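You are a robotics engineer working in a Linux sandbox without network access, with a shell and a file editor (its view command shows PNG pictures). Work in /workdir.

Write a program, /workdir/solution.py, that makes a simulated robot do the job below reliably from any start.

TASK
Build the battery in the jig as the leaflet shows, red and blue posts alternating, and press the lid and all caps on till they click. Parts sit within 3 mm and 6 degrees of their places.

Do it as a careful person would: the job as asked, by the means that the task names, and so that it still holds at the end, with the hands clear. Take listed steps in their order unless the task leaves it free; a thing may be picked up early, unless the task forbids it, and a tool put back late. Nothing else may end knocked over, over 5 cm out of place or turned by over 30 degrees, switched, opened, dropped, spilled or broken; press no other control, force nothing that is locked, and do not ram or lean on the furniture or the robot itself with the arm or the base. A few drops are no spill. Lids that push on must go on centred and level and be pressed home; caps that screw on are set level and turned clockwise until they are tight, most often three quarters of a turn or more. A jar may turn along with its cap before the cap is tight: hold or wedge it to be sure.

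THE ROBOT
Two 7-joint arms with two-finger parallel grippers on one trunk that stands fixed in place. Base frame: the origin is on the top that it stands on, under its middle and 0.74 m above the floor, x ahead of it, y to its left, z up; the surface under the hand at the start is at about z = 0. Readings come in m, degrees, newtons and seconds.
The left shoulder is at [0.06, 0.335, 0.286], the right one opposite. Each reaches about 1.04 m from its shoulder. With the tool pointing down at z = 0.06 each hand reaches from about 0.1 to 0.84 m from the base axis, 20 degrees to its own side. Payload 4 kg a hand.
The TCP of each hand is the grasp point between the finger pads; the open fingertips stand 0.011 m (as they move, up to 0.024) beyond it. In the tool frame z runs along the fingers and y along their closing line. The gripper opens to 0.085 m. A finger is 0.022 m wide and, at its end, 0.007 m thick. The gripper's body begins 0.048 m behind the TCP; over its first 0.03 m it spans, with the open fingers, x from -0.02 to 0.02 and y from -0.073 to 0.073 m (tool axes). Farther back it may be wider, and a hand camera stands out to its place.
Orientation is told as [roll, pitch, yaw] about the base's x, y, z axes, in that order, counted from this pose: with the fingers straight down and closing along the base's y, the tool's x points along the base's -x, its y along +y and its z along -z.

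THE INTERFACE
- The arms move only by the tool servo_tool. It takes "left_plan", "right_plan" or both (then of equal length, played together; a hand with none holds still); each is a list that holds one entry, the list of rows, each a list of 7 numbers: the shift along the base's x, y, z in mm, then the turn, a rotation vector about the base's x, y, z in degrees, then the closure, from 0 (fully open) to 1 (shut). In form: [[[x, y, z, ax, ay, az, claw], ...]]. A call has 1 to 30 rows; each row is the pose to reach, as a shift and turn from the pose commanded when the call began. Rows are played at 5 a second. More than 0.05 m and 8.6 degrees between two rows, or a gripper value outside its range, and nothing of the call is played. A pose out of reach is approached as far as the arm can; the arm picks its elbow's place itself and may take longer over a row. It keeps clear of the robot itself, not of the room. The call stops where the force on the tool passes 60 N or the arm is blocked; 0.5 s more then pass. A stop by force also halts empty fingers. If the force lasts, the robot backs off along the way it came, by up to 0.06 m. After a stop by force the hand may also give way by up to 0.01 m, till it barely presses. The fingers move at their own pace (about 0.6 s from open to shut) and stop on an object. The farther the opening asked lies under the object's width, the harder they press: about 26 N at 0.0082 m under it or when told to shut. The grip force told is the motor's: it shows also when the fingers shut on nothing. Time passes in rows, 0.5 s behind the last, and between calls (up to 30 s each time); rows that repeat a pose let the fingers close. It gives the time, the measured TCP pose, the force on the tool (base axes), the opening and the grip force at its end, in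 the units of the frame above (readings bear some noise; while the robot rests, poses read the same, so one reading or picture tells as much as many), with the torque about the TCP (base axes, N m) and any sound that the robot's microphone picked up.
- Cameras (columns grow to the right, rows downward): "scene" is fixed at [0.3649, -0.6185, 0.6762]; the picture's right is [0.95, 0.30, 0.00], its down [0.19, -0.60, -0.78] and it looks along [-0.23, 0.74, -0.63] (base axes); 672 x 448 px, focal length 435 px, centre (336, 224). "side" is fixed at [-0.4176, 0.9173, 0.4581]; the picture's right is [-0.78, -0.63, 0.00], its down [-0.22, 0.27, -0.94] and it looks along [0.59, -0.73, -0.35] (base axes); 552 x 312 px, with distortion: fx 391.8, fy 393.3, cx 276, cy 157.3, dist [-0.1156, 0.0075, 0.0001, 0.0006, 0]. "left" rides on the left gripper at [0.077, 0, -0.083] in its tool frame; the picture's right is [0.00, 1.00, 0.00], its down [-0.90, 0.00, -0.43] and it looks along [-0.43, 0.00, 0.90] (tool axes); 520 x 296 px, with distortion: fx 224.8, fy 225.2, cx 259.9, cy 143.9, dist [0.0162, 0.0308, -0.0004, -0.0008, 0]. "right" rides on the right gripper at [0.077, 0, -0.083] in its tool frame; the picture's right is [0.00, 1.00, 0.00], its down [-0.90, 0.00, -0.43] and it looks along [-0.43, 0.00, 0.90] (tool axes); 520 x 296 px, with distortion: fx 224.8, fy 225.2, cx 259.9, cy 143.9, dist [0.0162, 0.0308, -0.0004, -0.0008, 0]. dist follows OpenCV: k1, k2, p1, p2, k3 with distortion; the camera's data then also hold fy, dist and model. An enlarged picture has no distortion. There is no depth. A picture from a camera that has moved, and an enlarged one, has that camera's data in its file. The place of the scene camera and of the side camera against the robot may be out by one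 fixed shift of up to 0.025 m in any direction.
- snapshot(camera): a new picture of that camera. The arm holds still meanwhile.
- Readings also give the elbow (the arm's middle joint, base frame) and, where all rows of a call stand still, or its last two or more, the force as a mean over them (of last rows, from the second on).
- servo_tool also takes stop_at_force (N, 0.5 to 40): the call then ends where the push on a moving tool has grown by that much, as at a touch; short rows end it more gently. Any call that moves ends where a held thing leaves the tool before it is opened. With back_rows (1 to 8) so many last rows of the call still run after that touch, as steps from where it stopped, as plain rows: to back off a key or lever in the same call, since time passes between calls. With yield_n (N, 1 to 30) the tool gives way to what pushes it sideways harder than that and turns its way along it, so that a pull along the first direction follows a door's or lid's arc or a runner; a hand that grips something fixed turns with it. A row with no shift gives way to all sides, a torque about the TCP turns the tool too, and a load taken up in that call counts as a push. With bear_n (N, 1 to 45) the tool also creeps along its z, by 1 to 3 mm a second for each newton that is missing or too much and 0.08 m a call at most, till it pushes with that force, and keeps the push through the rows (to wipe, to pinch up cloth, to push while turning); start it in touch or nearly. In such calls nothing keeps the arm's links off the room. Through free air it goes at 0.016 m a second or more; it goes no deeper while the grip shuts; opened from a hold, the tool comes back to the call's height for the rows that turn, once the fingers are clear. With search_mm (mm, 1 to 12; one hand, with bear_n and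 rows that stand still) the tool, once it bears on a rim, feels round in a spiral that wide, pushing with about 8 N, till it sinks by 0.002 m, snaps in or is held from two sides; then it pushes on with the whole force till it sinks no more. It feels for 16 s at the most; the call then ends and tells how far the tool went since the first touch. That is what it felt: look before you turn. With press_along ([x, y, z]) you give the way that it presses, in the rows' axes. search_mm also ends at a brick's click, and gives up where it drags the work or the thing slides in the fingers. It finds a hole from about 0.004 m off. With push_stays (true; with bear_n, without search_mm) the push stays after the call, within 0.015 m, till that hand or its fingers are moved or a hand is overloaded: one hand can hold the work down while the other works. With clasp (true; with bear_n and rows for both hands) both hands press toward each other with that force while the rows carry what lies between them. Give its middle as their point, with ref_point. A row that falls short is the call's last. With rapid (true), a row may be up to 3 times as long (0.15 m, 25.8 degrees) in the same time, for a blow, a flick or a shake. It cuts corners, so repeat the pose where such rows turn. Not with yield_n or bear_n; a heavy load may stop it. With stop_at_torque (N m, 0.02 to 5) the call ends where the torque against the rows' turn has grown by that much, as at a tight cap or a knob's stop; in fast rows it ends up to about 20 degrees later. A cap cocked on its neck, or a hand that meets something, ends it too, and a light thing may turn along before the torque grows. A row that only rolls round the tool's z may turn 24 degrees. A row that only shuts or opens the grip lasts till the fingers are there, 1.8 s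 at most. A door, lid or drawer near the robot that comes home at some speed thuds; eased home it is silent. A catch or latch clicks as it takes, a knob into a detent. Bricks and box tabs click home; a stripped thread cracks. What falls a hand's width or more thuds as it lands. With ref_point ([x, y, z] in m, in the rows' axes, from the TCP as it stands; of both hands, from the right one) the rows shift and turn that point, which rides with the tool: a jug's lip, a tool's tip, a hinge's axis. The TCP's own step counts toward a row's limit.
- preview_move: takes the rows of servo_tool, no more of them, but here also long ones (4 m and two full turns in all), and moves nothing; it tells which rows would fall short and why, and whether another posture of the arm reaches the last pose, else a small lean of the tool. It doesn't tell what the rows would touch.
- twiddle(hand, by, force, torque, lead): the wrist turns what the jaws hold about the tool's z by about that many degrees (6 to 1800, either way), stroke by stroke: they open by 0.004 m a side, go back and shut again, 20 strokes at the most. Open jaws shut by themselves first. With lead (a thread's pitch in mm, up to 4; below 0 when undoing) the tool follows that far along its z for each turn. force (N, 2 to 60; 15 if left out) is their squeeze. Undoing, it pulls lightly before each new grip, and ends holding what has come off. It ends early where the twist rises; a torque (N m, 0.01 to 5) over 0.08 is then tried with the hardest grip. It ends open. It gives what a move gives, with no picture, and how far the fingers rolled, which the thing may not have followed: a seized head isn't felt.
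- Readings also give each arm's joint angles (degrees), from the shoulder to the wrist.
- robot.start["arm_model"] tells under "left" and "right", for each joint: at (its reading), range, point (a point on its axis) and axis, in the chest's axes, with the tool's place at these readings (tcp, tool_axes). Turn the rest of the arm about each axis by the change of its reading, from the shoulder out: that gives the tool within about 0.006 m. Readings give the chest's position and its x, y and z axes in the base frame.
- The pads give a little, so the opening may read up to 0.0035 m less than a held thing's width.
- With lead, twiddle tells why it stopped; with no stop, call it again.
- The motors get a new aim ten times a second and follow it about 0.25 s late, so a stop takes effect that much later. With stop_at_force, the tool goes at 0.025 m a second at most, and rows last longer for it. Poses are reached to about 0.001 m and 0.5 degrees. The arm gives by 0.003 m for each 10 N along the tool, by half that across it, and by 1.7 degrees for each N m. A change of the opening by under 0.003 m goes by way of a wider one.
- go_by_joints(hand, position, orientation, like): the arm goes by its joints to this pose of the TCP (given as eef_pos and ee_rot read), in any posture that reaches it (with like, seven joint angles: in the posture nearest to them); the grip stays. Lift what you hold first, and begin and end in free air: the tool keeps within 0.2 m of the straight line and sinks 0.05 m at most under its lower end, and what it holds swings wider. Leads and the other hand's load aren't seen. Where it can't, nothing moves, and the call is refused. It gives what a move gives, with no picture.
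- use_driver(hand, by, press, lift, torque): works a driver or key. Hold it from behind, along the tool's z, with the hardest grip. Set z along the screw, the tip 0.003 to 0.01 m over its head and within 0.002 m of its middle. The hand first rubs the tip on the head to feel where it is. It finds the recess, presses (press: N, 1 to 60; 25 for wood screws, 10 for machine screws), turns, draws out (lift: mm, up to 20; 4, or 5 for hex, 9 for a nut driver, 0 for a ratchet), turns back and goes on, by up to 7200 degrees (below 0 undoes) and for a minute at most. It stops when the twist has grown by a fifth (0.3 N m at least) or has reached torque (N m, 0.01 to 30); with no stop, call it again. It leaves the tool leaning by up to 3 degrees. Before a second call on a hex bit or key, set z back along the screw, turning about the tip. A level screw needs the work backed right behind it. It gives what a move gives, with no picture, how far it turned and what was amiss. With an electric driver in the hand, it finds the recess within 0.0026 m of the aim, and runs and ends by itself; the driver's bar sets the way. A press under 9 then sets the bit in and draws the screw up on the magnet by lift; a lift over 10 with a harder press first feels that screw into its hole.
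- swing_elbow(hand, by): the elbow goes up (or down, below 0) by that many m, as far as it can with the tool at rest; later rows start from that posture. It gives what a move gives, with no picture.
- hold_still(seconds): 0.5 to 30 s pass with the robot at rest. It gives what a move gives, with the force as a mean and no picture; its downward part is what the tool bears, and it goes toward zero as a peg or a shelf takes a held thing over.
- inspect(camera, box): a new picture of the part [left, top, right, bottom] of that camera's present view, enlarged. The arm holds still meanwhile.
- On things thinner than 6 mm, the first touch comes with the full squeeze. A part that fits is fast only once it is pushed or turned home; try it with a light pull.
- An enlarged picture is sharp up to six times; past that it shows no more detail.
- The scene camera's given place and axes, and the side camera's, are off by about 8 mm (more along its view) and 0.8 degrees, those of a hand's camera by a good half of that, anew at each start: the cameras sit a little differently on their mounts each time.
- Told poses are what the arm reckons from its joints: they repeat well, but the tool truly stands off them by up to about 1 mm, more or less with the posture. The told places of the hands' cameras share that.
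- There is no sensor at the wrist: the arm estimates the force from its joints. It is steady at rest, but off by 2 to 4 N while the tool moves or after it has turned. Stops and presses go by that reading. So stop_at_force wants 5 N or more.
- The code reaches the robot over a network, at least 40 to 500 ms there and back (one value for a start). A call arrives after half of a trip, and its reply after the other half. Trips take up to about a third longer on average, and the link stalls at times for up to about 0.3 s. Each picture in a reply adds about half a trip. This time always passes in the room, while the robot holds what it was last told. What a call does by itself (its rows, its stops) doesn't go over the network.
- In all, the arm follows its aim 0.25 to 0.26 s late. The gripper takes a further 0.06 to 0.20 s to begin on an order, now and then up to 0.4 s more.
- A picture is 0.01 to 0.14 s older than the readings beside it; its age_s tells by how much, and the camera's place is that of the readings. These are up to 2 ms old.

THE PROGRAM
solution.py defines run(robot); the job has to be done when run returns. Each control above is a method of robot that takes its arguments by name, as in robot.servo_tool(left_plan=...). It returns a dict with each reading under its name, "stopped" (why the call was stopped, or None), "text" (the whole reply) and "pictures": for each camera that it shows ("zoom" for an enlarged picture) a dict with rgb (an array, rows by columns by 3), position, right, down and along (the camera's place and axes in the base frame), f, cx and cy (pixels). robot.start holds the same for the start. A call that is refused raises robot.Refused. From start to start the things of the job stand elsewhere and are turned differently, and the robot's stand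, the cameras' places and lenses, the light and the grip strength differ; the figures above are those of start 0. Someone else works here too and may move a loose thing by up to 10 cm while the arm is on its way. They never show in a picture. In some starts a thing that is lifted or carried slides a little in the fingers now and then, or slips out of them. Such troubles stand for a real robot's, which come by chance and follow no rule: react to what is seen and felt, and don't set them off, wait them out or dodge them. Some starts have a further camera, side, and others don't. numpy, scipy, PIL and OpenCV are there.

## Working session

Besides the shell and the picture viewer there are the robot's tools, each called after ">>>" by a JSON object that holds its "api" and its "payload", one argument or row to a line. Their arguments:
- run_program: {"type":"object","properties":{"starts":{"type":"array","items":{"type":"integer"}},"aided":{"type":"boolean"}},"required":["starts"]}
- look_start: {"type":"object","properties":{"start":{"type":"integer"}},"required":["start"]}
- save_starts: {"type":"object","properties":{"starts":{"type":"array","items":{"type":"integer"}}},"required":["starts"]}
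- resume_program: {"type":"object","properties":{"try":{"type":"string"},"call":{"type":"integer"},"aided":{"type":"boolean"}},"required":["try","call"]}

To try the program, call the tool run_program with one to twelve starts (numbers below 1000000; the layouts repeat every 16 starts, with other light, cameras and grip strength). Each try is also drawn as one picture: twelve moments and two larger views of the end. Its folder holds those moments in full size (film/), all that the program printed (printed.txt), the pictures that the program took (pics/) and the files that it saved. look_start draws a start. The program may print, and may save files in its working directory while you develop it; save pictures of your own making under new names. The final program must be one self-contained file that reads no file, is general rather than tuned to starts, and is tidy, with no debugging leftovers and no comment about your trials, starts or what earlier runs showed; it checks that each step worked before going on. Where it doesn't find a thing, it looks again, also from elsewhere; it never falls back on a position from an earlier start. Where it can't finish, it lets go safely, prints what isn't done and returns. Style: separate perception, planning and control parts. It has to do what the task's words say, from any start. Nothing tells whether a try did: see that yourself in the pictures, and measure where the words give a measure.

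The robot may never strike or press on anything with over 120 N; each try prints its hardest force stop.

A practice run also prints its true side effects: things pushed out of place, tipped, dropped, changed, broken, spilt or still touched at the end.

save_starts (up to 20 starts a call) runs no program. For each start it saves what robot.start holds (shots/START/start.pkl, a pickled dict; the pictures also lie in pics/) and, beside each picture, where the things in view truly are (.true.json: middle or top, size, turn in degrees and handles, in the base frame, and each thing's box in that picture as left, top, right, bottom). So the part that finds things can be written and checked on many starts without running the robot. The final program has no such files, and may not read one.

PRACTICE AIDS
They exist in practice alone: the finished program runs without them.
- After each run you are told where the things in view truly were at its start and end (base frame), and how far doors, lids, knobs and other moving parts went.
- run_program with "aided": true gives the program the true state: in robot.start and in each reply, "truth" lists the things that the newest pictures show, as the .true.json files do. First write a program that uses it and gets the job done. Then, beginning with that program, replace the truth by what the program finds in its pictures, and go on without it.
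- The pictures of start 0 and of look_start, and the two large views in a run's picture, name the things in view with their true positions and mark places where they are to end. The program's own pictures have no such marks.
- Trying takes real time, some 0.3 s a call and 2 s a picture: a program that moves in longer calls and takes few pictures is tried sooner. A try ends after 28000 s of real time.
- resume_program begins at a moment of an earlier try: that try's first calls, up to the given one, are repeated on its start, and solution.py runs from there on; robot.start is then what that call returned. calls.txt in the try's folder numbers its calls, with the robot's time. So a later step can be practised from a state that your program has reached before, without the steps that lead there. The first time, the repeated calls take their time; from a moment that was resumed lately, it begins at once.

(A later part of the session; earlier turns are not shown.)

```bash
cd /workdir && cat build.py && python3 build.py final && wc -l solution.py && awk 'length>120' solution.py | wc -l && sed -n 1,420p solution.py
```

```text
import glob,sys
text='\n\n\n'.join(open(f).read().strip('\n') for f in sorted(glob.glob('/workdir/src/*.py')))+'\n'
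if 'final' not in sys.argv:
    text+='\n\n'+open('/workdir/dev/wrap.py').read()
    for a in sys.argv[1:]: text+='\n\n'+open(f'/workdir/dev/{a}.py').read()
open('/workdir/solution.py','w').write(text); compile(text,'s','exec'); print(text.count('\n'),'lines')
2289 lines
2289 solution.py
0
"""Builds the battery of the leaflet: plate groups, cell links, lid, vent caps and terminal caps.

The file has six parts: geometry, the models of the things, perception, planning, control and the job.
Lengths are in metres, angles in degrees, and poses are 4 x 4 matrices in the base frame.
"""
import contextlib
import copy
import functools
import itertools
from dataclasses import dataclass, field

import cv2
import numpy as np
from scipy.fft import fft2, ifft2
from scipy.linalg import block_diag
from scipy.sparse.csgraph import dijkstra
from scipy.spatial import ConvexHull
from scipy.spatial.transform import Rotation

# ======================================================================================================
# Geometry
# ======================================================================================================

MM = 1e-3
UP = np.array([0.0, 0.0, 1.0])
NOTHING = np.zeros((0, 5, 4))
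CORNERS = np.array(list(itertools.product((-1.0, 1.0), repeat=3)))


def norm(v):
    return np.linalg.norm(v, axis=-1)


def unit(v):
    v = np.asarray(v, float)
    return v / np.maximum(norm(v), 1e-12)[..., None]


def wrap(degrees):
    return (degrees + 180.0) % 360.0 - 180.0


def frame(position=(0, 0, 0), rotation=None):
    position = np.asarray(position, float)
    rotation = np.eye(3) if rotation is None else np.asarray(rotation, float)
    pose = np.zeros(np.broadcast_shapes(position.shape[:-1], rotation.shape[:-2]) + (4, 4))
    pose[..., :3, :3], pose[..., :3, 3], pose[..., 3, 3] = rotation, position, 1.0
    return pose


def shift(x=0.0, y=0.0, z=0.0):
    return frame(np.stack(np.broadcast_arrays(x, y, z), -1))


def turn(axis, degrees):
    """The pose, or poses, turned about 'x', 'y' or 'z'."""
    angle = np.radians(np.asarray(degrees, float))
    i, j = {'x': (1, 2), 'y': (2, 0), 'z': (0, 1)}[axis]
    pose = np.tile(np.eye(4), angle.shape + (1, 1))
    pose[..., i, i] = pose[..., j, j] = np.cos(angle)
    pose[..., j, i] = np.sin(angle)
    pose[..., i, j] = -pose[..., j, i]
    return pose


def inverse(pose):
    back = np.swapaxes(pose[..., :3, :3], -1, -2)
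    return frame(-(back @ pose[..., :3, 3:])[..., 0], back)


def apply(pose, points):
    return np.asarray(points, float) @ pose[:3, :3].T + pose[:3, 3]


def motion(step):
    """The pose for a shift and a rotation vector in radians."""
    return frame(step[:3], cv2.Rodrigues(np.array(step[3:6], float))[0])


def step_of(pose):
    return np.r_[pose[:3, 3], Rotation.from_matrix(pose[:3, :3]).as_rotvec()]


def moved(pose, by):
    return frame(by) @ pose


def angle_between(a, b):
    return np.degrees(np.arccos(np.clip((unit(a) * unit(b)).sum(-1), -1, 1)))


def turn_between(a, b):
    trace = (a[..., :3, :3] * b[..., :3, :3]).sum((-1, -2))
    return np.degrees(np.arccos(np.clip((trace - 1) / 2, -1, 1)))


def distance(a, b):
    return norm(a[..., :3, 3] - b[..., :3, 3])


def heading(pose):
    return np.degrees(np.arctan2(pose[1, 0], pose[0, 0]))


def level(position, yaw):
    return moved(turn('z', yaw), position)


def pointing(z, towards_x):
    """Rotations whose z is given and whose x is nearest to the other vector."""
    z = unit(z)
    y = unit(np.cross(z, towards_x))
    return np.stack(np.broadcast_arrays(np.cross(y, z), y, z), -1)


def without_spin(pose, other):
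    """The pose turned about its z to be nearest to the other one."""
    return frame(pose[:3, 3], pointing(pose[:3, 2], other[:3, 0]))


def between(a, b, shares):
    """Poses on the straight way from a to b."""
    shares = np.asarray(shares, float)[:, None]
    whole = Rotation.from_matrix(b[:3, :3] @ a[:3, :3].T).as_rotvec()
    return frame(a[:3, 3] + shares * (b[:3, 3] - a[:3, 3]),
                 Rotation.from_rotvec(shares * whole).as_matrix() @ a[:3, :3])


def box(x, y, z, skin=0.0):
    """A box with a rounded skin, from its extents in mm: its pose, then a row of half sizes and the skin."""
    ends = np.stack(np.broadcast_arrays(*x, *y, *z, -skin, skin), -1) * MM
    low, high = ends[..., 0::2], ends[..., 1::2]
    return np.concatenate([frame((low + high)[..., :3] / 2), np.abs(high - low)[..., None, :] / 2], -2)


def rod(a, b, radius):
    """The box that is a round rod from a to b."""
    way = np.asarray(b, float) - a
    sizes = np.stack(np.broadcast_arrays(0.0, 0.0, norm(way) / 2, radius), -1)
    pose = frame(a + way / 2, pointing(way, np.eye(3)[np.abs(way).argmin(-1)]))
    return np.concatenate([pose, sizes[..., None, :]], -2)


def together(*boxes):
    return np.stack(np.broadcast_arrays(*boxes), -3)


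def placed(pose, boxes):
    poses = pose[..., None, :, :] @ boxes[..., :4, :]
    return np.concatenate([poses, np.broadcast_to(boxes[..., 4:, :], poses.shape[:-2] + (1, 4))], -2)


def bounds(boxes):
    reach = (np.abs(boxes[..., :3, :3]) * boxes[..., 4:, :3]).sum(-1) + boxes[..., 4, 3:]
    return boxes[..., :3, 3] - reach, boxes[..., :3, 3] + reach


def box_gaps(a, b):
    """The distances between pairs of boxes, by separating axes; below zero they overlap."""
    relative = inverse(b[:, :4]) @ a[:, :4]
    axes, middle = relative[:, :3, :3], relative[:, None, :3, 3]
    rows, half_a, half_b = np.swapaxes(axes, 1, 2), a[:, 4:, :3], b[:, 4:, :3]
    on_a = middle
    for _ in range(4):
        on_b = np.clip(on_a, -half_b, half_b)
        on_a = middle + np.clip((on_b - middle) @ axes, -half_a, half_a) @ rows
    crossed = [rows @ np.cross(np.eye(3), axis) for axis in np.eye(3)]
    tried = np.concatenate([np.broadcast_to(np.eye(3), rows.shape), rows, *crossed, on_a - on_b], 1) + 1e-9
    apart = np.abs(np.einsum('pkj,pj->pk', tried, middle[:, 0]))
    apart -= np.einsum('pkj,pj->pk', np.abs(tried), half_b[:, 0])
    apart -= np.einsum('pkj,pj->pk', np.abs(tried @ axes), half_a[:, 0])
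    return (apart / np.sqrt(np.einsum('pkj,pkj->pk', tried, tried))).max(1) - a[:, 4, 3] - b[:, 4, 3]


def gaps(movers, still, far):
    """For each set of moving boxes the least distance to the still ones, counted up to far."""
    least = np.full(len(movers), far)
    if len(movers) and len(still):
        (low, high), (still_low, still_high) = bounds(movers), bounds(still)
        near = True
        for axis in range(3):
            near &= low[..., axis, None] - far < still_high[:, axis]
            near &= high[..., axis, None] + far > still_low[:, axis]
        pairs = np.argwhere(near)
        for first in range(0, len(pairs), 4000):
            n, k, m = pairs[first:first + 4000].T
            np.minimum.at(least, n, box_gaps(movers[n, k], still[m]))
    return least


def blocked(points, eyes, boxes, grow=0.0):
    """For each box and each point, whether the box lies between the point and its eye."""
    way = eyes - np.atleast_2d(points)
    start = (points + 2 * MM * unit(way) - boxes[:, None, :3, 3]) @ boxes[:, :3, :3]
    way = way @ boxes[:, :3, :3] + 1e-12
    half = boxes[:, 4:, :3] + boxes[:, 4:, 3:] + grow
    a, b = (-half - start) / way, (half - start) / way
    enter, leave = np.minimum(a, b).max(-1), np.maximum(a, b).min(-1)
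    off_axis = np.abs(start[..., 0] * way[..., 1] - start[..., 1] * way[..., 0]) / norm(way[..., :2])
    girth = norm(boxes[:, 4:, :2]) + boxes[:, 4:, 3] + grow
    return (enter < leave) & (leave > 0) & (enter < 1) & (off_axis < girth)


class Solid:
    """A convex piece of a thing, with sample points along its edges."""

    def __init__(self, vertices, tint=None, spacing=1.5 * MM, creases=True):
        hull = ConvexHull(vertices)
        self.vertices, self.tint = np.asarray(vertices)[hull.vertices], tint
        self.planes = np.unique(hull.equations.round(7), axis=0)
        rows = []
        for face, neighbours in enumerate(hull.neighbors):
            for k, other in enumerate(neighbours):
                first, second = hull.equations[face, :3], hull.equations[other, :3]
                if other < face or first @ second > 0.99999 or spacing is None:
                    continue
                a, b = hull.points[np.delete(hull.simplices[face], k)]
                count = max(1, round(norm(b - a) / spacing))
                sharp = creases and first @ second < 0.75
                rows += [np.r_[a + (b - a) * (i + 0.5) / count, unit(b - a), first, second, sharp]
                         for i in range(count)]
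        self.samples = np.array(rows).reshape(-1, 13)

    def crossing(self, points, eye):
        """Where the lines from the points (at 0) to the eye (at 1) enter and leave the solid."""
        normals = self.planes[:, :3].T
        room = -self.planes[:, 3] - points @ normals
        rate = (eye - points) @ normals
        at = room / np.where(np.abs(rate) < 1e-12, 1e-12, rate)
        return np.where(rate <= -1e-12, at, -np.inf).max(1), np.where(rate > -1e-12, at, np.inf).min(1)


def block(x, y, z, bevel=0.0, pose=np.eye(4), **looks):
    """A cuboid from its extents in mm."""
    corners = np.array(list(itertools.product(sorted(x), sorted(y), sorted(z))))
    cut = np.vstack([corners - bevel * CORNERS * (1 - axis) for axis in np.eye(3)])
    return Solid(apply(pose, np.unique(cut, axis=0) * MM), **looks)


def lathe(profile, x=0.0, y=0.0, sides=32, **looks):
    """A turned piece from its (radius, height) pairs in mm."""
    angles = np.arange(sides) * 2 * np.pi / sides
    swell = 2 / (1 + np.cos(np.pi / sides))
    return Solid(np.array([(x + swell * r * np.cos(a), y + swell * r * np.sin(a), z)
                           for r, z in profile for a in angles]) * MM, **looks)


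def rim(x, y, z, radius, facing=1.0, count=24):
    """Edge samples round the mouth of a hole (mm) in a level face."""
    angles = np.arange(count) * 2 * np.pi / count
    c, s, zero = np.cos(angles), np.sin(angles), np.zeros(count)
    normal = np.c_[zero, zero, zero + facing]
    return np.c_[np.c_[x + radius * c, y + radius * s, z + zero] * MM, -s, c, zero, normal, normal, zero + 1]


class Shape:
    """How a thing looks: convex solids and the rims of its holes."""

    def __init__(self, solids, rims=()):
        self.solids = solids
        pieces = [solid.samples for solid in solids] + list(rims)
        self.samples = np.vstack(pieces)
        self.owner = np.repeat(np.arange(len(pieces)), [len(piece) for piece in pieces])
        self.tints = np.array([solid.tint or '' for solid in solids] + [''] * len(rims))
        self.vertices = np.vstack([solid.vertices for solid in solids])
        self.middle = (self.vertices.min(0) + self.vertices.max(0)) / 2
        self.radius = norm(self.vertices - self.middle).max()

    def edges(self, eye):
        """Edge points seen from the eye, their outward directions, and the colour that ends at each."""
        s = self.samples
        sight = unit(eye - s[:, :3])
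        first, second = (s[:, 6:9] * sight).sum(1), (s[:, 9:12] * sight).sum(1)
        outline = first * second < 0
        shown = outline | ((np.minimum(first, second) > 0.12) & (s[:, 12] > 0))
        s, sight, owner, outline = s[shown], sight[shown], self.owner[shown], outline[shown]
        outward = unit(np.cross(s[:, 3:6], sight))
        outward *= np.where((outward * (s[:, 6:9] + s[:, 9:12])).sum(1) < 0, -1, 1)[:, None]
        tints, seen = np.where(outline, self.tints[owner], ''), np.ones(len(s), bool)
        beside = s[:, :3] + 0.1 * MM * outward + 0.5 * MM * sight
        for k, solid in enumerate(self.solids):
            enter, leave = solid.crossing(beside, eye)
            met = (enter < leave) & (owner != k)
            seen &= ~(met & (leave > 0))
            tints[met & (tints == solid.tint)] = ''
        return s[seen, :3], outward[seen], tints[seen]


# ======================================================================================================
# Models of the robot and of the things (sizes in mm)
# ======================================================================================================

OPEN = 0.085
COLUMN = together(rod(-0.05 * UP, 0.05 * UP, 0.044), rod(0.05 * UP, 0.22 * UP, 0.05), rod(0.27 * UP, 0.29 * UP, 0.06),
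                  box((-80, 0), (-35, 35), (0, 75), 4))
COLUMN_GUARD = together(*COLUMN, rod(0.055 * UP, 0.29 * UP, 0.059))
MAST = together(rod(-0.05 * UP, 0.022 * UP, 0.052), box((-31, 31), (-31, 31), (0, 95), 5),
                box((-100, 77), (-28, 28), (96, 109), 4), rod(0.1 * UP, [-0.267, 0, 0.9], 0.026))


def fingertip(width):
    """How far the fingertips stand beyond the TCP at this opening."""
    return (np.sqrt(57.05 ** 2 - (width / MM / 2 - 5.1) ** 2) - 32.7) * MM


def hand_boxes(width, spare):
    """The hand in the tool's frame, with fingers anywhere from this width to that much more on each side."""
    tip, inner = fingertip(width) / MM, width / MM / 2
    outer = inner + spare / MM
    knuckle = outer + 31
    linkage = np.maximum(knuckle, 69)
    fingers = [piece for s in (-1, 1) for piece in (
        box((-11, 11), (s * inner, s * (outer + 7.5)), (tip - 38, tip), 0.6),
        box((-11, 11), (s * inner, s * (outer + 13.5)), (tip - 42, tip - 6.5), 0.8),
        box((-18, 18), (s * inner, s * knuckle), (-90, tip - 42), 2))]
    return together(
        *fingers,
        box((-20, 20), (-(knuckle + linkage) / 2, (knuckle + linkage) / 2), (-90, tip - 56), 2),
        box((-20, 20), (-linkage, linkage), (-102, tip - 74), 3),
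        box((-55, -35), (-17, 17), (-124, -82), 3),
        box((36, 100), (-14, 14), (-122, -79), 4),
        box((36, 73), (-42, 42), (-160, -138), 8),
        rod(-0.25 * UP, -0.118 * UP, 0.04),
        rod(-0.31 * UP, -0.26 * UP, 0.048))


def pads(width):
    """How the fingers look to the hand's camera."""
    tip, inner = fingertip(width) / MM, width / MM / 2
    corner = [(6.6 + 4.2 * np.cos(a), tip - 4.2 + 4.2 * np.sin(a)) for a in np.arange(7) * np.pi / 12]
    side = [(10.8, tip - 37), *corner]
    pad = np.array([(s * x, inner + y, z) for x, z in side for s in (-1, 1) for y in (-0.1, 6.7)]) * MM
    return Shape([solid for s in (-1, 1) for solid in (
        Solid(pad * [1, s, 1], tint='black', creases=False, spacing=MM),
        block((-9, 9), (s * (inner + 2), s * (inner + 14)), (tip - 60, tip - 6), tint='black', spacing=None))])


OPEN_HAND, SHUT_HAND = hand_boxes(OPEN, 0.0), hand_boxes(0.0, 0.0)
FINGERS = OPEN_HAND[:6]


@dataclass
class Pinch:
    """Where pads can hold a part: the frame's y is the closing line, the patch its half size in x and z (mm)."""

    pose: np.ndarray
    width: float
    patch: tuple
    cost: float = 0.0


@dataclass(eq=False)
class Kind:
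    """A sort of thing.

    Marks are its coloured spots, spins its symmetries and rests its poses on the bench. It is free of its seat
    when lifted by the rise. If it has a press (N), it clicks home under that, and the buttons are places for it.
    """

    name: str
    shape: Shape
    boxes: np.ndarray = None
    count: int = 1
    marks: dict = field(default_factory=dict)
    pinches: list = field(default_factory=list)
    spins: np.ndarray = field(default_factory=lambda: turn('z', [0]))
    rests: list = field(default_factory=list)
    rise: float = 0.0
    press: float = 0.0
    buttons: list = field(default_factory=list)

    def __post_init__(self):
        if self.boxes is None:
            self.boxes = together(*[box(*np.c_[solid.vertices.min(0), solid.vertices.max(0)] / MM)
                                    for solid in self.shape.solids])
        self.rests = [moved(rest, -self.lowest(rest) * UP) for rest in self.rests]

    def lowest(self, pose):
        return apply(pose, self.shape.vertices)[:, 2].min()

    @property
    def round(self):
        return len(self.spins) > 4


# In the case's frame the label faces -x and cell 1, at the red mark, lies towards +y.
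CELL_Y = (2.5 - np.arange(6)) * 24.6
POST_X = 22.25
RACK_FLOOR, CELL_FLOOR = 6.0, 12.0
COLLAR_TOP = 73.0
LINK_SEAT, LID_SEAT = CELL_FLOOR + COLLAR_TOP + 5, 77.3
VENT_X, STRIP_TOP = 6.0, 38.8
TERMINAL_X, TERMINAL_SEAT = -30.0, 28.8
TERMINAL_Y = {'red': 61.5, 'blue': -61.5}
COARSE, FINE = {'spacing': 3 * MM}, {'spacing': 1.2 * MM}
ALL_ROUND = turn('z', np.arange(0, 360, 15))
FLIPS = np.array([np.eye(4), turn('x', 180), turn('y', 180), turn('z', 180)])

JIG = together(box((-70.5, 70.5), (-102.5, 102.5), (0, 8)),
               *[box((s * 43.4, s * 56), (-60, 60), (0, 25.5)) for s in (-1, 1)],
               *[box((-30, 30), (s * 75.1, s * 87.7), (0, 25.5)) for s in (-1, 1)])

CASE = Kind(
    'case', Shape([block((-43.4, 43.4), (-75.1, 75.1), (8, 82), tint='green', creases=False, **COARSE)]),
    together(*[box((s * 40.8, s * 43.4), (-75.1, 75.1), (8, 82)) for s in (-1, 1)],
             *[box((-43.4, 43.4), (s * 72.5, s * 75.1), (8, 82)) for s in (-1, 1)],
             *[box((-41, 41), (y + 11, y + 13.6), (8, 80)) for y in CELL_Y[1:]], *JIG),
    marks={'red': (-43.4, 60.5, 62), 'blue': (-43.4, -60.5, 62)})

RACK_SLOT = Kind('rack', Shape([block((-58.5, 58.5), (-30, 30), (0, RACK_FLOOR), **COARSE)]
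                               + [block((-38, 38), (s * 10.5, s * 15.5), (6, 16), **COARSE) for s in (-1, 1)]))

LINK_TRAY = Kind('link tray', Shape([block((-124.3, 124.3), (-33.7, 33.7), (0, 6), **COARSE)] + [
    block((-111.7, 111.7), (s * 15.6, s * 21.6), (6, 13.8), **COARSE) for s in (-1, 1)]))

CAP_TRAY = Kind('cap tray', Shape(
    [block((-53, 53), (-97.6, 97.6), (0, 6), **COARSE), block((-40.1, 40.1), (-38.6, 85.9), (6, 17), **COARSE),
     block((-40, 40), (-86.5, -55.8), (6, 16.8), **COARSE)],
    [rim(x, y, 17, 6.3, count=12) for x in (-27.6, 27.6) for y in (-24.5, 23.7, 71.9)]))
```

```bash
cd /workdir && sed -n 420,860p solution.py
```

```text
SLOPE = turn('y', -60)
LEAFLET = Kind(
    'leaflet',
    Shape([block((1, 310), (-210, 210), (-1, 0), pose=SLOPE, spacing=12 * MM),
           block((18, 86), (-157.5, -43.5), (0, 0.1), pose=SLOPE, tint='black', creases=False)]),
    np.concatenate([placed(SLOPE, together(box((0, 310), (-210, 210), (-6, 0), 3))),
                    placed(shift(0.19) @ turn('y', -100), together(box((0, 250), (-135, 135), (0, 30), 5))),
                    together(box((0, 190), (-210, 210), (0, 3)))]),
    marks={'red': (15, -55.5, 26), 'blue': (15, -145, 26)}, rests=[np.eye(4)],
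    pinches=[Pinch(SLOPE @ shift(x, y, -3 * MM) @ turn('x', 90), 9 * MM, (8, 8))
             for x in (0.05, 0.11, 0.2) for y in (-0.2, 0.2)])

GROUP = Kind(
    'plate group',
    Shape([block((-39, 39), (-9.85, 9.85), (0, 62.5), **COARSE)] + [
        solid for x, tint in ((-POST_X, 'red'), (POST_X, 'blue')) for solid in (
            block((x - 12.15, x + 12.15), (-10.1, 10.1), (63.7, 68.9), bevel=1, tint=tint),
            lathe([(6.55, 68.9), (6.55, COLLAR_TOP)], x, sides=20, tint=tint, creases=False),
            lathe([(4.05, COLLAR_TOP), (4.05, 84.7), (2.55, 87)], x, sides=20, creases=False))]),
    count=6, marks={'red': (-POST_X, 0, 69), 'blue': (POST_X, 0, 69)},
    pinches=[Pinch(level([0, 0, 79.5 * MM], 90), 52.6 * MM, (1, 5.2)),
             Pinch(shift(z=50 * MM), 20.2 * MM, (11, 12), 1), Pinch(level([0, 0, 40 * MM], 90), 78 * MM, (8, 12), 6)],
    rests=[np.eye(4), *turn('x', [90, -90]), *turn('y', [90, -90])], rise=0.076)

LINK = Kind(
    'cell link',
    Shape([block((-20.5, 20.5), (-7.75, 7.75), (-5, 5), tint='yellow', **FINE)],
          [rim(x, 0, 5 * side, 5.37, side) for x in (-12.3, 12.3) for side in (-1, 1)]),
    count=5, marks={'yellow': (0, 0, 0)},
    pinches=[*[Pinch(shift(x * MM), 15.5 * MM, (9, 5), abs(x) / 5) for x in (0, -11, 11)],
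             Pinch(turn('x', 90), 10 * MM, (7, 7.5), 1), Pinch(turn('z', 90), 41 * MM, (7.5, 5), 3)],
    spins=FLIPS, rests=[np.eye(4), turn('x', 90)], rise=0.018)

LID = Kind(
    'lid',
    Shape([block((-47.1, 47.1), (-78.7, 78.7), (0, 26.4), **COARSE),
           block((VENT_X - 13.65, VENT_X + 13.65), (-74.3, 74.3), (26.4, STRIP_TOP), **COARSE)] + [
        solid for tint, y in TERMINAL_Y.items() for solid in (
            lathe([(11, 26.4), (11, TERMINAL_SEAT)], TERMINAL_X, y, tint=tint, creases=False),
            lathe([(5, TERMINAL_SEAT), (5, 37.1), (4, 40)], TERMINAL_X, y, sides=20, creases=False))],
        [rim(VENT_X, y, STRIP_TOP, 6.15) for y in CELL_Y]),
    together(box((-47.1, 47.1), (-78.7, 78.7), (20, 26.4)),
             box((VENT_X - 13.65, VENT_X + 13.65), (-74.3, 74.3), (26.4, STRIP_TOP)),
             *[box((TERMINAL_X - r, TERMINAL_X + r), (y - r, y + r), (26.4, top))
               for y in TERMINAL_Y.values() for r, top in ((11, TERMINAL_SEAT), (5, 40))],
             *[box((s * 40.8, s * 47.1), (-78.7, 78.7), (0, 20)) for s in (-1, 1)],
             *[box((-47.1, 47.1), (s * 72.4, s * 78.7), (0, 20)) for s in (-1, 1)]),
    marks={'dark': (0, 0, 13), **{tint: (TERMINAL_X, y, TERMINAL_SEAT) for tint, y in TERMINAL_Y.items()}},
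    pinches=[Pinch(level(np.array([VENT_X, 0, 33]) * MM, 90), 27.6 * MM, (10, 5.8)),
             *[Pinch(turn('z', yaw) @ shift(0, y * MM, 11 * MM), 6.4 * MM, (10, 6))
               for yaw, y in ((0, 75.5), (90, 43.9), (180, 75.5), (270, 43.9))]],
    rests=turn('x', [0, 90, 180, 270]), rise=0.012, press=27, buttons=[(VENT_X, 0, STRIP_TOP), (-28, 0, 26.4)])

VENT_CAP = Kind(
    'vent cap',
    Shape([lathe(profile, tint='yellow', creases=False, **FINE)
           for profile in ([(4, -11), (5.5, -8.5), (5.5, -1)], [(9, -1), (9, 9.7), (8, 11)])]),
    count=6, marks={'yellow': (0, 0, 2)}, pinches=[Pinch(shift(z=4.5 * MM), 18 * MM, (1.5, 5.2))],
    spins=ALL_ROUND, rests=[np.eye(4), turn('y', 90), turn('y', 180)], rise=0.014, press=14, buttons=[(0, 0, 11)])

TERMINAL_CAP = {tint: Kind(
    f'{tint} terminal cap', Shape([lathe([(9.5, -8.5), (9.5, 4.1), (8, 8.5)], tint=tint, **FINE)]),
    marks={tint: (0, 0, 0)}, pinches=[Pinch(shift(z=-1.5 * MM), 19 * MM, (1.5, 5.5))],
    spins=ALL_ROUND, rests=[np.eye(4), turn('y', 90), turn('y', 180)], rise=0.015, press=14, buttons=[(0, 0, 8.5)])
    for tint in TERMINAL_Y}

LARGE_PARTS, SMALL_PARTS = [GROUP, LID], [LINK, VENT_CAP, *TERMINAL_CAP.values()]
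PARTS = LARGE_PARTS + SMALL_PARTS


@dataclass
class Seat:
    """Where a part belongs, in the frame of the thing that carries it."""

    name: str
    kind: Kind
    base: Kind
    pose: np.ndarray


def leaflet_steps():
    """The seats in the order in which the leaflet fills them."""
    def seat(where, kind, base, position, yaw=0):
        return Seat(f'{kind.name} {where}'.strip(), kind, base, level(np.multiply(position, MM), yaw))

    odd_then_even = (0, 2, 4, 1, 3, 5)
    return [
        *[seat(f'in cell {k + 1}', GROUP, CASE, (0, CELL_Y[k], CELL_FLOOR), 180 * k) for k in odd_then_even],
        *[seat(f'{k + 1}-{k + 2}', LINK, CASE, (POST_X * (-1) ** k, CELL_Y[k:k + 2].mean(), LINK_SEAT), 90)
          for k in odd_then_even[:-1]],
        seat('', LID, CASE, (0, 0, LID_SEAT)),
        *[seat(f'of cell {k + 1}', VENT_CAP, LID, (VENT_X, y, STRIP_TOP + 1)) for k, y in enumerate(CELL_Y)],
        *[seat('', TERMINAL_CAP[tint], LID, (TERMINAL_X, y, TERMINAL_SEAT + 8.5)) for tint, y in TERMINAL_Y.items()]]


@dataclass(eq=False)
class Thing:
    """A thing where it is believed to be, with the seat that it fills."""

    kind: Kind
    pose: np.ndarray
    seat: Seat = None

    @property
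    def middle(self):
        return apply(self.pose, self.kind.shape.middle)

    def boxes(self):
        return placed(self.pose, self.kind.boxes)

    def update(self, pose):
        """Takes a new pose; a round thing keeps its spin."""
        self.pose = without_spin(pose, self.pose) if self.kind.round else pose

    def within(self, place, sideways=3 * MM, upwards=3 * MM, degrees=6):
        own = inverse(place) @ self.pose
        turned = angle_between(own[:3, 2], UP) if self.kind.round else turn_between(own, self.kind.spins).min()
        return norm(own[:2, 3]) < sideways and own[2, 3] < upwards and turned < degrees

    def mark(self, tint):
        return apply(self.pose, np.multiply(self.kind.marks[tint], MM))


class Bench:
    """All that is known to be on the bench, and the haunts: the places where things of the job have been found."""

    def __init__(self):
        self.things, self.haunts = [], []

    def add(self, kind, pose):
        self.things.append(Thing(kind, pose))
        if kind is not LEAFLET:
            self.haunts.append(pose[:3, 3])
        return self.things[-1]

    def all(self, kind):
        return [thing for thing in self.things if thing.kind is kind]

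    def loose(self, *kinds):
        return [thing for thing in self.things if thing.kind in kinds and not thing.seat]

    def lacks(self, kind):
        return len(self.all(kind)) < kind.count

    def place_of(self, seat):
        return self.all(seat.base)[0].pose @ seat.pose

    def empty(self, seats):
        return [seat for seat in seats if not any(thing.seat is seat for thing in self.things)]

    def on_battery(self, part):
        x, y, _ = apply(inverse(self.all(CASE)[0].pose), part.middle) / MM
        return abs(x) < 48 and abs(y) < 80

    def in_sight(self, *without):
        """The things, but for those named and those under the lid."""
        covered = (GROUP, LINK) if any(lid.seat for lid in self.all(LID)) else ()
        return [thing for thing in self.things if thing not in without and thing.kind not in covered]

    def boxes(self, *without):
        return np.concatenate([MAST] + [thing.boxes() for thing in self.in_sight(*without)])

    def screens(self, thing):
        """The boxes that may hide a thing."""
        return np.concatenate([self.boxes(thing), placed(thing.pose, JIG) if thing.kind is CASE else NOTHING])

    def backdrop(self, kind, *without):
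        """The boxes of those pieces of parts that have the colours of a kind."""
        return np.array([piece for part in self.in_sight(*without) if part.kind in PARTS
                         for piece, solid in zip(part.boxes(), part.kind.shape.solids)
                         if solid.tint in kind.marks]).reshape(-1, 5, 4)

    def hazards(self):
        """Boxes behind the bench and over the leaflet, where a falling part would do harm."""
        behind, over = box((-900, -20), (-1500, 1500), (0, 900)), box((-30, 200), (-230, 230), (0, 900))
        return np.concatenate([[behind]] + [placed(leaflet.pose, over[None]) for leaflet in self.all(LEAFLET)])

    def fence(self):
        """Boxes over whatever else may stand away from the haunts: on the bench, behind the leaflet and overhead."""
        if self.lacks(LEAFLET):
            return together(box((250, 900), (-1500, 1500), (0, 300)), box((-500, 900), (-1500, 1500), (0, 120)),
                            box((660, 900), (-1500, 1500), (0, 1500)))
        wall = bounds(self.all(LEAFLET)[0].boxes())[1][:, 0].max() / MM + 20
        x, y, _ = np.transpose(self.haunts) / MM
        strips = np.arange(-1200, 1200, 100)
        begins = np.where(np.abs(y - strips[:, None] - 50) < 270, x + 220, -500).max(1)
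        around = together(box((wall, 1200), (-1500, 1500), (0, 900)), box((-1200, -600), (-1500, 1500), (0, 900)),
                          box((-1200, 1200), (-1500, 1500), (900, 1500)))
        return np.concatenate([box((begins, 900), (strips, strips + 100), (0, 110)), around])


# ======================================================================================================
# Perception
# ======================================================================================================

HUES = {'yellow': (48, 21), 'red': (2, 16), 'blue': (220, 24), 'green': (122, 32)}
SHADES = {'black': 100, 'dark': 54}
CONTRASTS = {'yellow': (3, 1, -4), 'red': (2, -1, -1), 'blue': (-3, -1, 4), 'green': (-1, 2, -1), 'black': (-1, -1, -1)}
TINTED = 0.35


def tint_of(rgb, tint):
    """How strongly pixels show a colour."""
    hue, saturation, value = np.moveaxis(cv2.cvtColor(rgb, cv2.COLOR_RGB2HSV), -1, 0)
    if tint in SHADES:
        return SHADES[tint] / (value + 70)
    middle, width = HUES[tint]
    glare = np.maximum(value / 180, 1) ** 2
    return saturation * glare * value / (value + 10) * np.clip((width + 5 - np.abs(wrap(hue - middle))) / 5, 0, 1)


def told_pose(picture):
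    u, _, vt = np.linalg.svd(np.c_[picture['right'], picture['down'], picture['along']])
    return frame(picture['position'], u @ vt)


class Camera:
    """A hand's camera. Its mount is the shift and turn, about the TCP, by which it sits off its told place."""

    def __init__(self, picture, tool):
        self.on_tool = inverse(tool) @ told_pose(picture)
        self.focal, self.centre = picture['f'], np.array([picture['cx'], picture['cy']])
        self.size = np.array(picture['rgb'].shape[1::-1])
        self.mount, self.gain = np.zeros(6), np.ones(3)

    def lens(self, tools):
        return tools @ motion(self.mount) @ self.on_tool

    def pixels(self, tools, points):
        """Where the points show from each tool pose, and how far ahead of the lens they are."""
        poses = self.lens(tools)
        local = (points - poses[..., None, :3, 3]) @ poses[..., :3, :3]
        depth = np.maximum(local[..., 2:], MM)
        return local[..., :2] / depth * self.focal + self.centre, depth[..., 0]


class View:
    """One picture without distortion, with the boxes of the robot as it stood."""

    def __init__(self, picture, camera, tool, robot):
        self.rgb, self.camera, self.tool, self.robot = picture['rgb'], camera, tool, robot
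        self.on_tool = inverse(tool) @ told_pose(picture)
        self.focal, self.centre = picture['f'], np.array([picture['cx'], picture['cy']]) - 0.5
        self.size = np.array(self.rgb.shape[1::-1])

    @property
    def pose(self):
        return self.tool @ motion(self.camera.mount) @ self.on_tool

    @property
    def eye(self):
        return self.pose[:3, 3]

    def smooth(self):
        return cv2.GaussianBlur((self.rgb * self.camera.gain).astype(np.float32), (0, 0), 0.8)

    def clear(self):
        """A coarse mask of where the robot does not stand before the bench."""
        columns, rows = np.meshgrid(*[np.arange(2, size + 4, 4.0) for size in self.size])
        rays = self.rays(np.c_[columns.ravel(), rows.ravel()])
        ends = self.eye + rays / np.maximum(-rays[:, 2:] / max(self.eye[2] - 0.015, 0.12), 1)
        return ~blocked(ends, self.eye, self.robot, 3 * MM).any(0).reshape(rows.shape)

    def clear_at(self, pixels):
        inside = np.clip(pixels, 2, self.size - 3)
        cells = (inside // 4).astype(int)
        return (inside == pixels).all(-1) & self.clear[cells[..., 1], cells[..., 0]]

    def mask(self, tint):
        """Where a colour shows; for a shade, only in broad patches beside the robot."""
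        mask = (tint_of(self.smooth(), tint) > TINTED).astype(np.uint8)
        if tint in SHADES:
            brush = np.ones((int(0.04 * self.focal),) * 2, np.uint8)
            return cv2.morphologyEx(mask * self.clear_at(np.indices(self.size).T), cv2.MORPH_OPEN, brush)
        return mask

    def project(self, points):
        local = apply(inverse(self.pose), points)
        return local[..., :2] / np.maximum(local[..., 2:], 1e-6) * self.focal + self.centre

    def rays(self, pixels):
        return unit(np.c_[(pixels - self.centre) / self.focal, np.ones(len(pixels))] @ self.pose[:3, :3].T)

    def colours(self, points):
        return cv2.remap(self.smooth(), self.project(points).astype(np.float32), None, cv2.INTER_LINEAR)

    def pixel_size(self, point):
        return norm(point - self.eye) / self.focal

    def shows(self, points, boxes, margin=2):
        """Which points lie in the picture with neither the robot nor one of the boxes before them."""
        pixels = self.project(points)
        shown = ((pixels > margin) & (pixels < self.size - 1 - margin)).all(-1)
        if shown.any():
            boxes, points = np.concatenate([boxes, self.robot]), points[shown]
            middle = points.mean(0)
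            boxes = boxes[blocked(middle, self.eye, boxes, norm(points - middle).max() + 2 * MM)[:, 0]]
            shown[shown] = ~blocked(points, self.eye, boxes).any(0)
        return shown


# ---- Fitting a shape to the edges in pictures ---------------------------------------------------------

def match_edges(shape, pose, view, boxes, reach, backdrop=NOTHING):
    """The shape's visible edge points, their outward directions, and how far out the picture has each edge.

    That offset is nan where no edge is within reach. Coloured edges do not show before the backdrop's boxes.
    """
    points, outward, tints = shape.edges(apply(inverse(pose), view.eye))
    points, outward = apply(pose, points), outward @ pose[:3, :3].T
    pixel = view.pixel_size(apply(pose, shape.middle))
    reach = max(reach, 2 * pixel)
    step = max(pixel / 2, reach / 24)
    shown = view.shows(points, boxes, reach / pixel + 4)
    beside = points + 0.5 * MM * outward + 4 * MM * unit(view.eye - points)
    shown &= (tints == '') | ~blocked(beside, 3 * points - 2 * view.eye, backdrop).any(0)
    points, outward, tints = points[shown], outward[shown], tints[shown]
    if not len(points):
        return points, outward, np.zeros(0)
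    offsets = np.arange(-round(reach / step) - 5, round(reach / step) + 6) * step
    line = points[:, None] + offsets[:, None] * outward[:, None]
    along = np.cross(outward, unit(view.eye - points))[:, None] * 3 * step
    profile = (view.colours(line - along) + view.colours(line) + view.colours(line + along)) / 3
    offsets, fall = offsets[5:-5], profile[:, 4:-6] - profile[:, 6:-4]
    slope, score = norm(fall), np.ones(fall.shape[:2])
    for tint in set(tints) - {''}:
        strength = tint_of(profile[tints == tint], tint)
        slope[tints == tint] = np.maximum(fall[tints == tint] @ unit(CONTRASTS[tint]), 0)
        score[tints == tint] = 1.5 * np.clip((strength[:, :-10] - strength[:, 10:]) / 0.3, 0, 1)
    score *= slope / (slope + 6 + 0.06 * profile[:, 5:-5].mean(-1))
    score[:, 1:-1] *= (slope[:, 1:-1] >= slope[:, 2:]) & (slope[:, 1:-1] > slope[:, :-2])
    score[:, [0, -1]] = 0
    rows, best = np.arange(len(points)), (score * np.exp(-(offsets / reach) ** 2))[:, 1:-1].argmax(1) + 1
    before, peak, after = slope[rows, best - 1], slope[rows, best], slope[rows, best + 1]
    found = offsets[best] + step / 2 * (before - after) / np.minimum(before + after - 2 * peak, -1e-6)
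    return points, outward, np.where(score[rows, best] > 0.25, found, np.nan)


def spread(*values):
    """How far a fit may move: along x, y and z in mm, then about them in degrees."""
    return np.r_[np.multiply(values[:3], MM), np.radians(values[3:])]


ANY_WAY = spread(10, 10, 10, 20, 20, 20)
ON_BENCH = spread(30, 30, 0.5, 0.05, 0.05, 20)


@dataclass
class Fit:
    pose: np.ndarray
    support: float


def fit(shape, pose, views, boxes, reach, freedom=ANY_WAY, about=None, cameras=(), backdrop=NOTHING):
    """Moves a pose till the shape's edges lie on those in the views; support is the share that then do.

    The freedom is told in the frame `about`. Each view may shift a little, as the arm's readings do, and the
    cameras named may turn on their mounts.
    """
    if not views:
        return Fit(pose, 0.0)
    about = frame(apply(pose, shape.middle)) if about is None else about
    pixels = [view.pixel_size(about[:3, 3]) for view in views]
    play = [np.full(3, 0.2 * MM + 2e-3 * norm(view.eye - about[:3, 3])) for view in views]
    if len(views) == 1:
        play[0][:] = 1e-6
    prior = np.concatenate([freedom, *play, np.full(3 * len(cameras), np.radians(0.6))]) ** -2.0
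    state = np.concatenate([np.zeros(6 + 3 * len(views))] + [camera.mount[3:] for camera in cameras])
    mounts = {camera: slice(len(state) - 3 * k - 3, len(state) - 3 * k) for k, camera in enumerate(cameras[::-1])}
    start, support = pose, 0.0
    for reach in np.geomspace(reach, 0.6 * MM, 2 + int(1.7 * np.log2(reach / MM + 1))):
        slopes, misses, scales, weights, looked = [], [], [], [], 0
        for k, view in enumerate(views):
            own = slice(6 + 3 * k, 9 + 3 * k)
            points, outward, miss = match_edges(shape, moved(pose, state[own]), view, boxes, reach, backdrop)
            looked += len(miss)
            found = np.isfinite(miss)
            points, outward = points[found], outward[found]
            slope = np.zeros((len(points), len(state)))
            slope[:, :6], slope[:, own] = edge_slopes(points, outward, about), outward
            if view.camera in mounts:
                slope[:, mounts[view.camera]] = -edge_slopes(points, outward, view.tool)[:, 3:]
            slopes.append(slope)
            misses.append(miss[found])
            scales.append(np.full(len(points), max(reach / 3, 0.8 * pixels[k])))
            weights.append(np.full(len(points), 100 / max(len(miss), 100)))
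        slope, miss, scale, weight = map(np.concatenate, (slopes, misses, scales, weights))
        change = np.zeros(len(state))
        for slackness in (3, 2, 1.5, 1, 1):
            weighted = slope.T * weight / scale ** 2 / (1 + ((miss - slope @ change) / scale / slackness) ** 2) ** 2
            change = np.linalg.solve(weighted @ slope + np.diag(prior), weighted @ miss - prior * state)
        state += change
        pose = about @ motion(state) @ inverse(about) @ start
        for camera, own in mounts.items():
            camera.mount[3:] = state[own]
        met = np.abs(miss - slope @ change) < np.maximum(1.5 * scale, 0.55 * MM / len(views))
        support = met.sum() / max(looked, min(12 * len(views), 30))
    return Fit(pose, support)


def edge_slopes(points, outward, about):
    """How fast edge points move outward for shifts and turns in the given frame."""
    return np.c_[outward @ about[:3, :3], np.cross(points - about[:3, 3], outward) @ about[:3, :3]]


def best_fit(shape, poses, views, boxes, reach, keep=3, backdrop=NOTHING, **options):
    """The best of the fits that begin at the most promising of the poses."""
    def promise(pose):
        misses = np.concatenate([match_edges(shape, pose, view, boxes, reach, backdrop)[2] for view in views])
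        return np.nansum(np.exp(-(2 * misses / reach) ** 2)) / max(len(misses), 30)

    poses = sorted(poses, key=promise)[-keep:] if views and len(poses) > keep else poses
    return max((fit(shape, pose, views, boxes, reach, backdrop=backdrop, **options) for pose in poses),
               key=lambda found: found.support)


def refine_swing(pose, view, boxes, about, **options):
    """A fitted plate group's pose, turned about a frame's y if a line of its grid has passed for its lower edge."""
    plain = copy.copy(view)
    plain.rgb = cv2.morphologyEx(view.rgb, cv2.MORPH_OPEN, np.ones((5, 5), np.uint8))
    pivot = frame(apply(pose, np.mean(list(GROUP.marks.values()), 0) * MM), about[:3, :3])
    fits = [fit(GROUP.shape, start, [plain], boxes, 2 * MM, about=about, **options)
            for start in pivot @ turn('y', [0, -3, 3, -6, 6, -9, 9]) @ inverse(pivot) @ pose]
    best = max(fits, key=lambda found: found.support)
    return best.pose if best.support > fits[0].support + 0.04 else fits[0].pose


def balance_colours(views):
    """Sets a camera's gains so that the bench and the floor, which fill most of its wide views, are grey."""
    pixels = np.concatenate([view.rgb[::4, ::4].reshape(-1, 3) for view in views]).astype(float)
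    views[0].camera.gain = 175 / np.median(pixels[pixels.sum(1) >= np.median(pixels.sum(1))], axis=0)


def mount_by_fingers(views, width):
    """Shifts a camera on its mount till the open fingers, the same in all its wide views, are where they show."""
    view = copy.copy(views[0])
    view.camera.mount = np.zeros(6)
    view.rgb, view.robot = np.percentile([other.rgb for other in views], 70, axis=0), NOTHING
```

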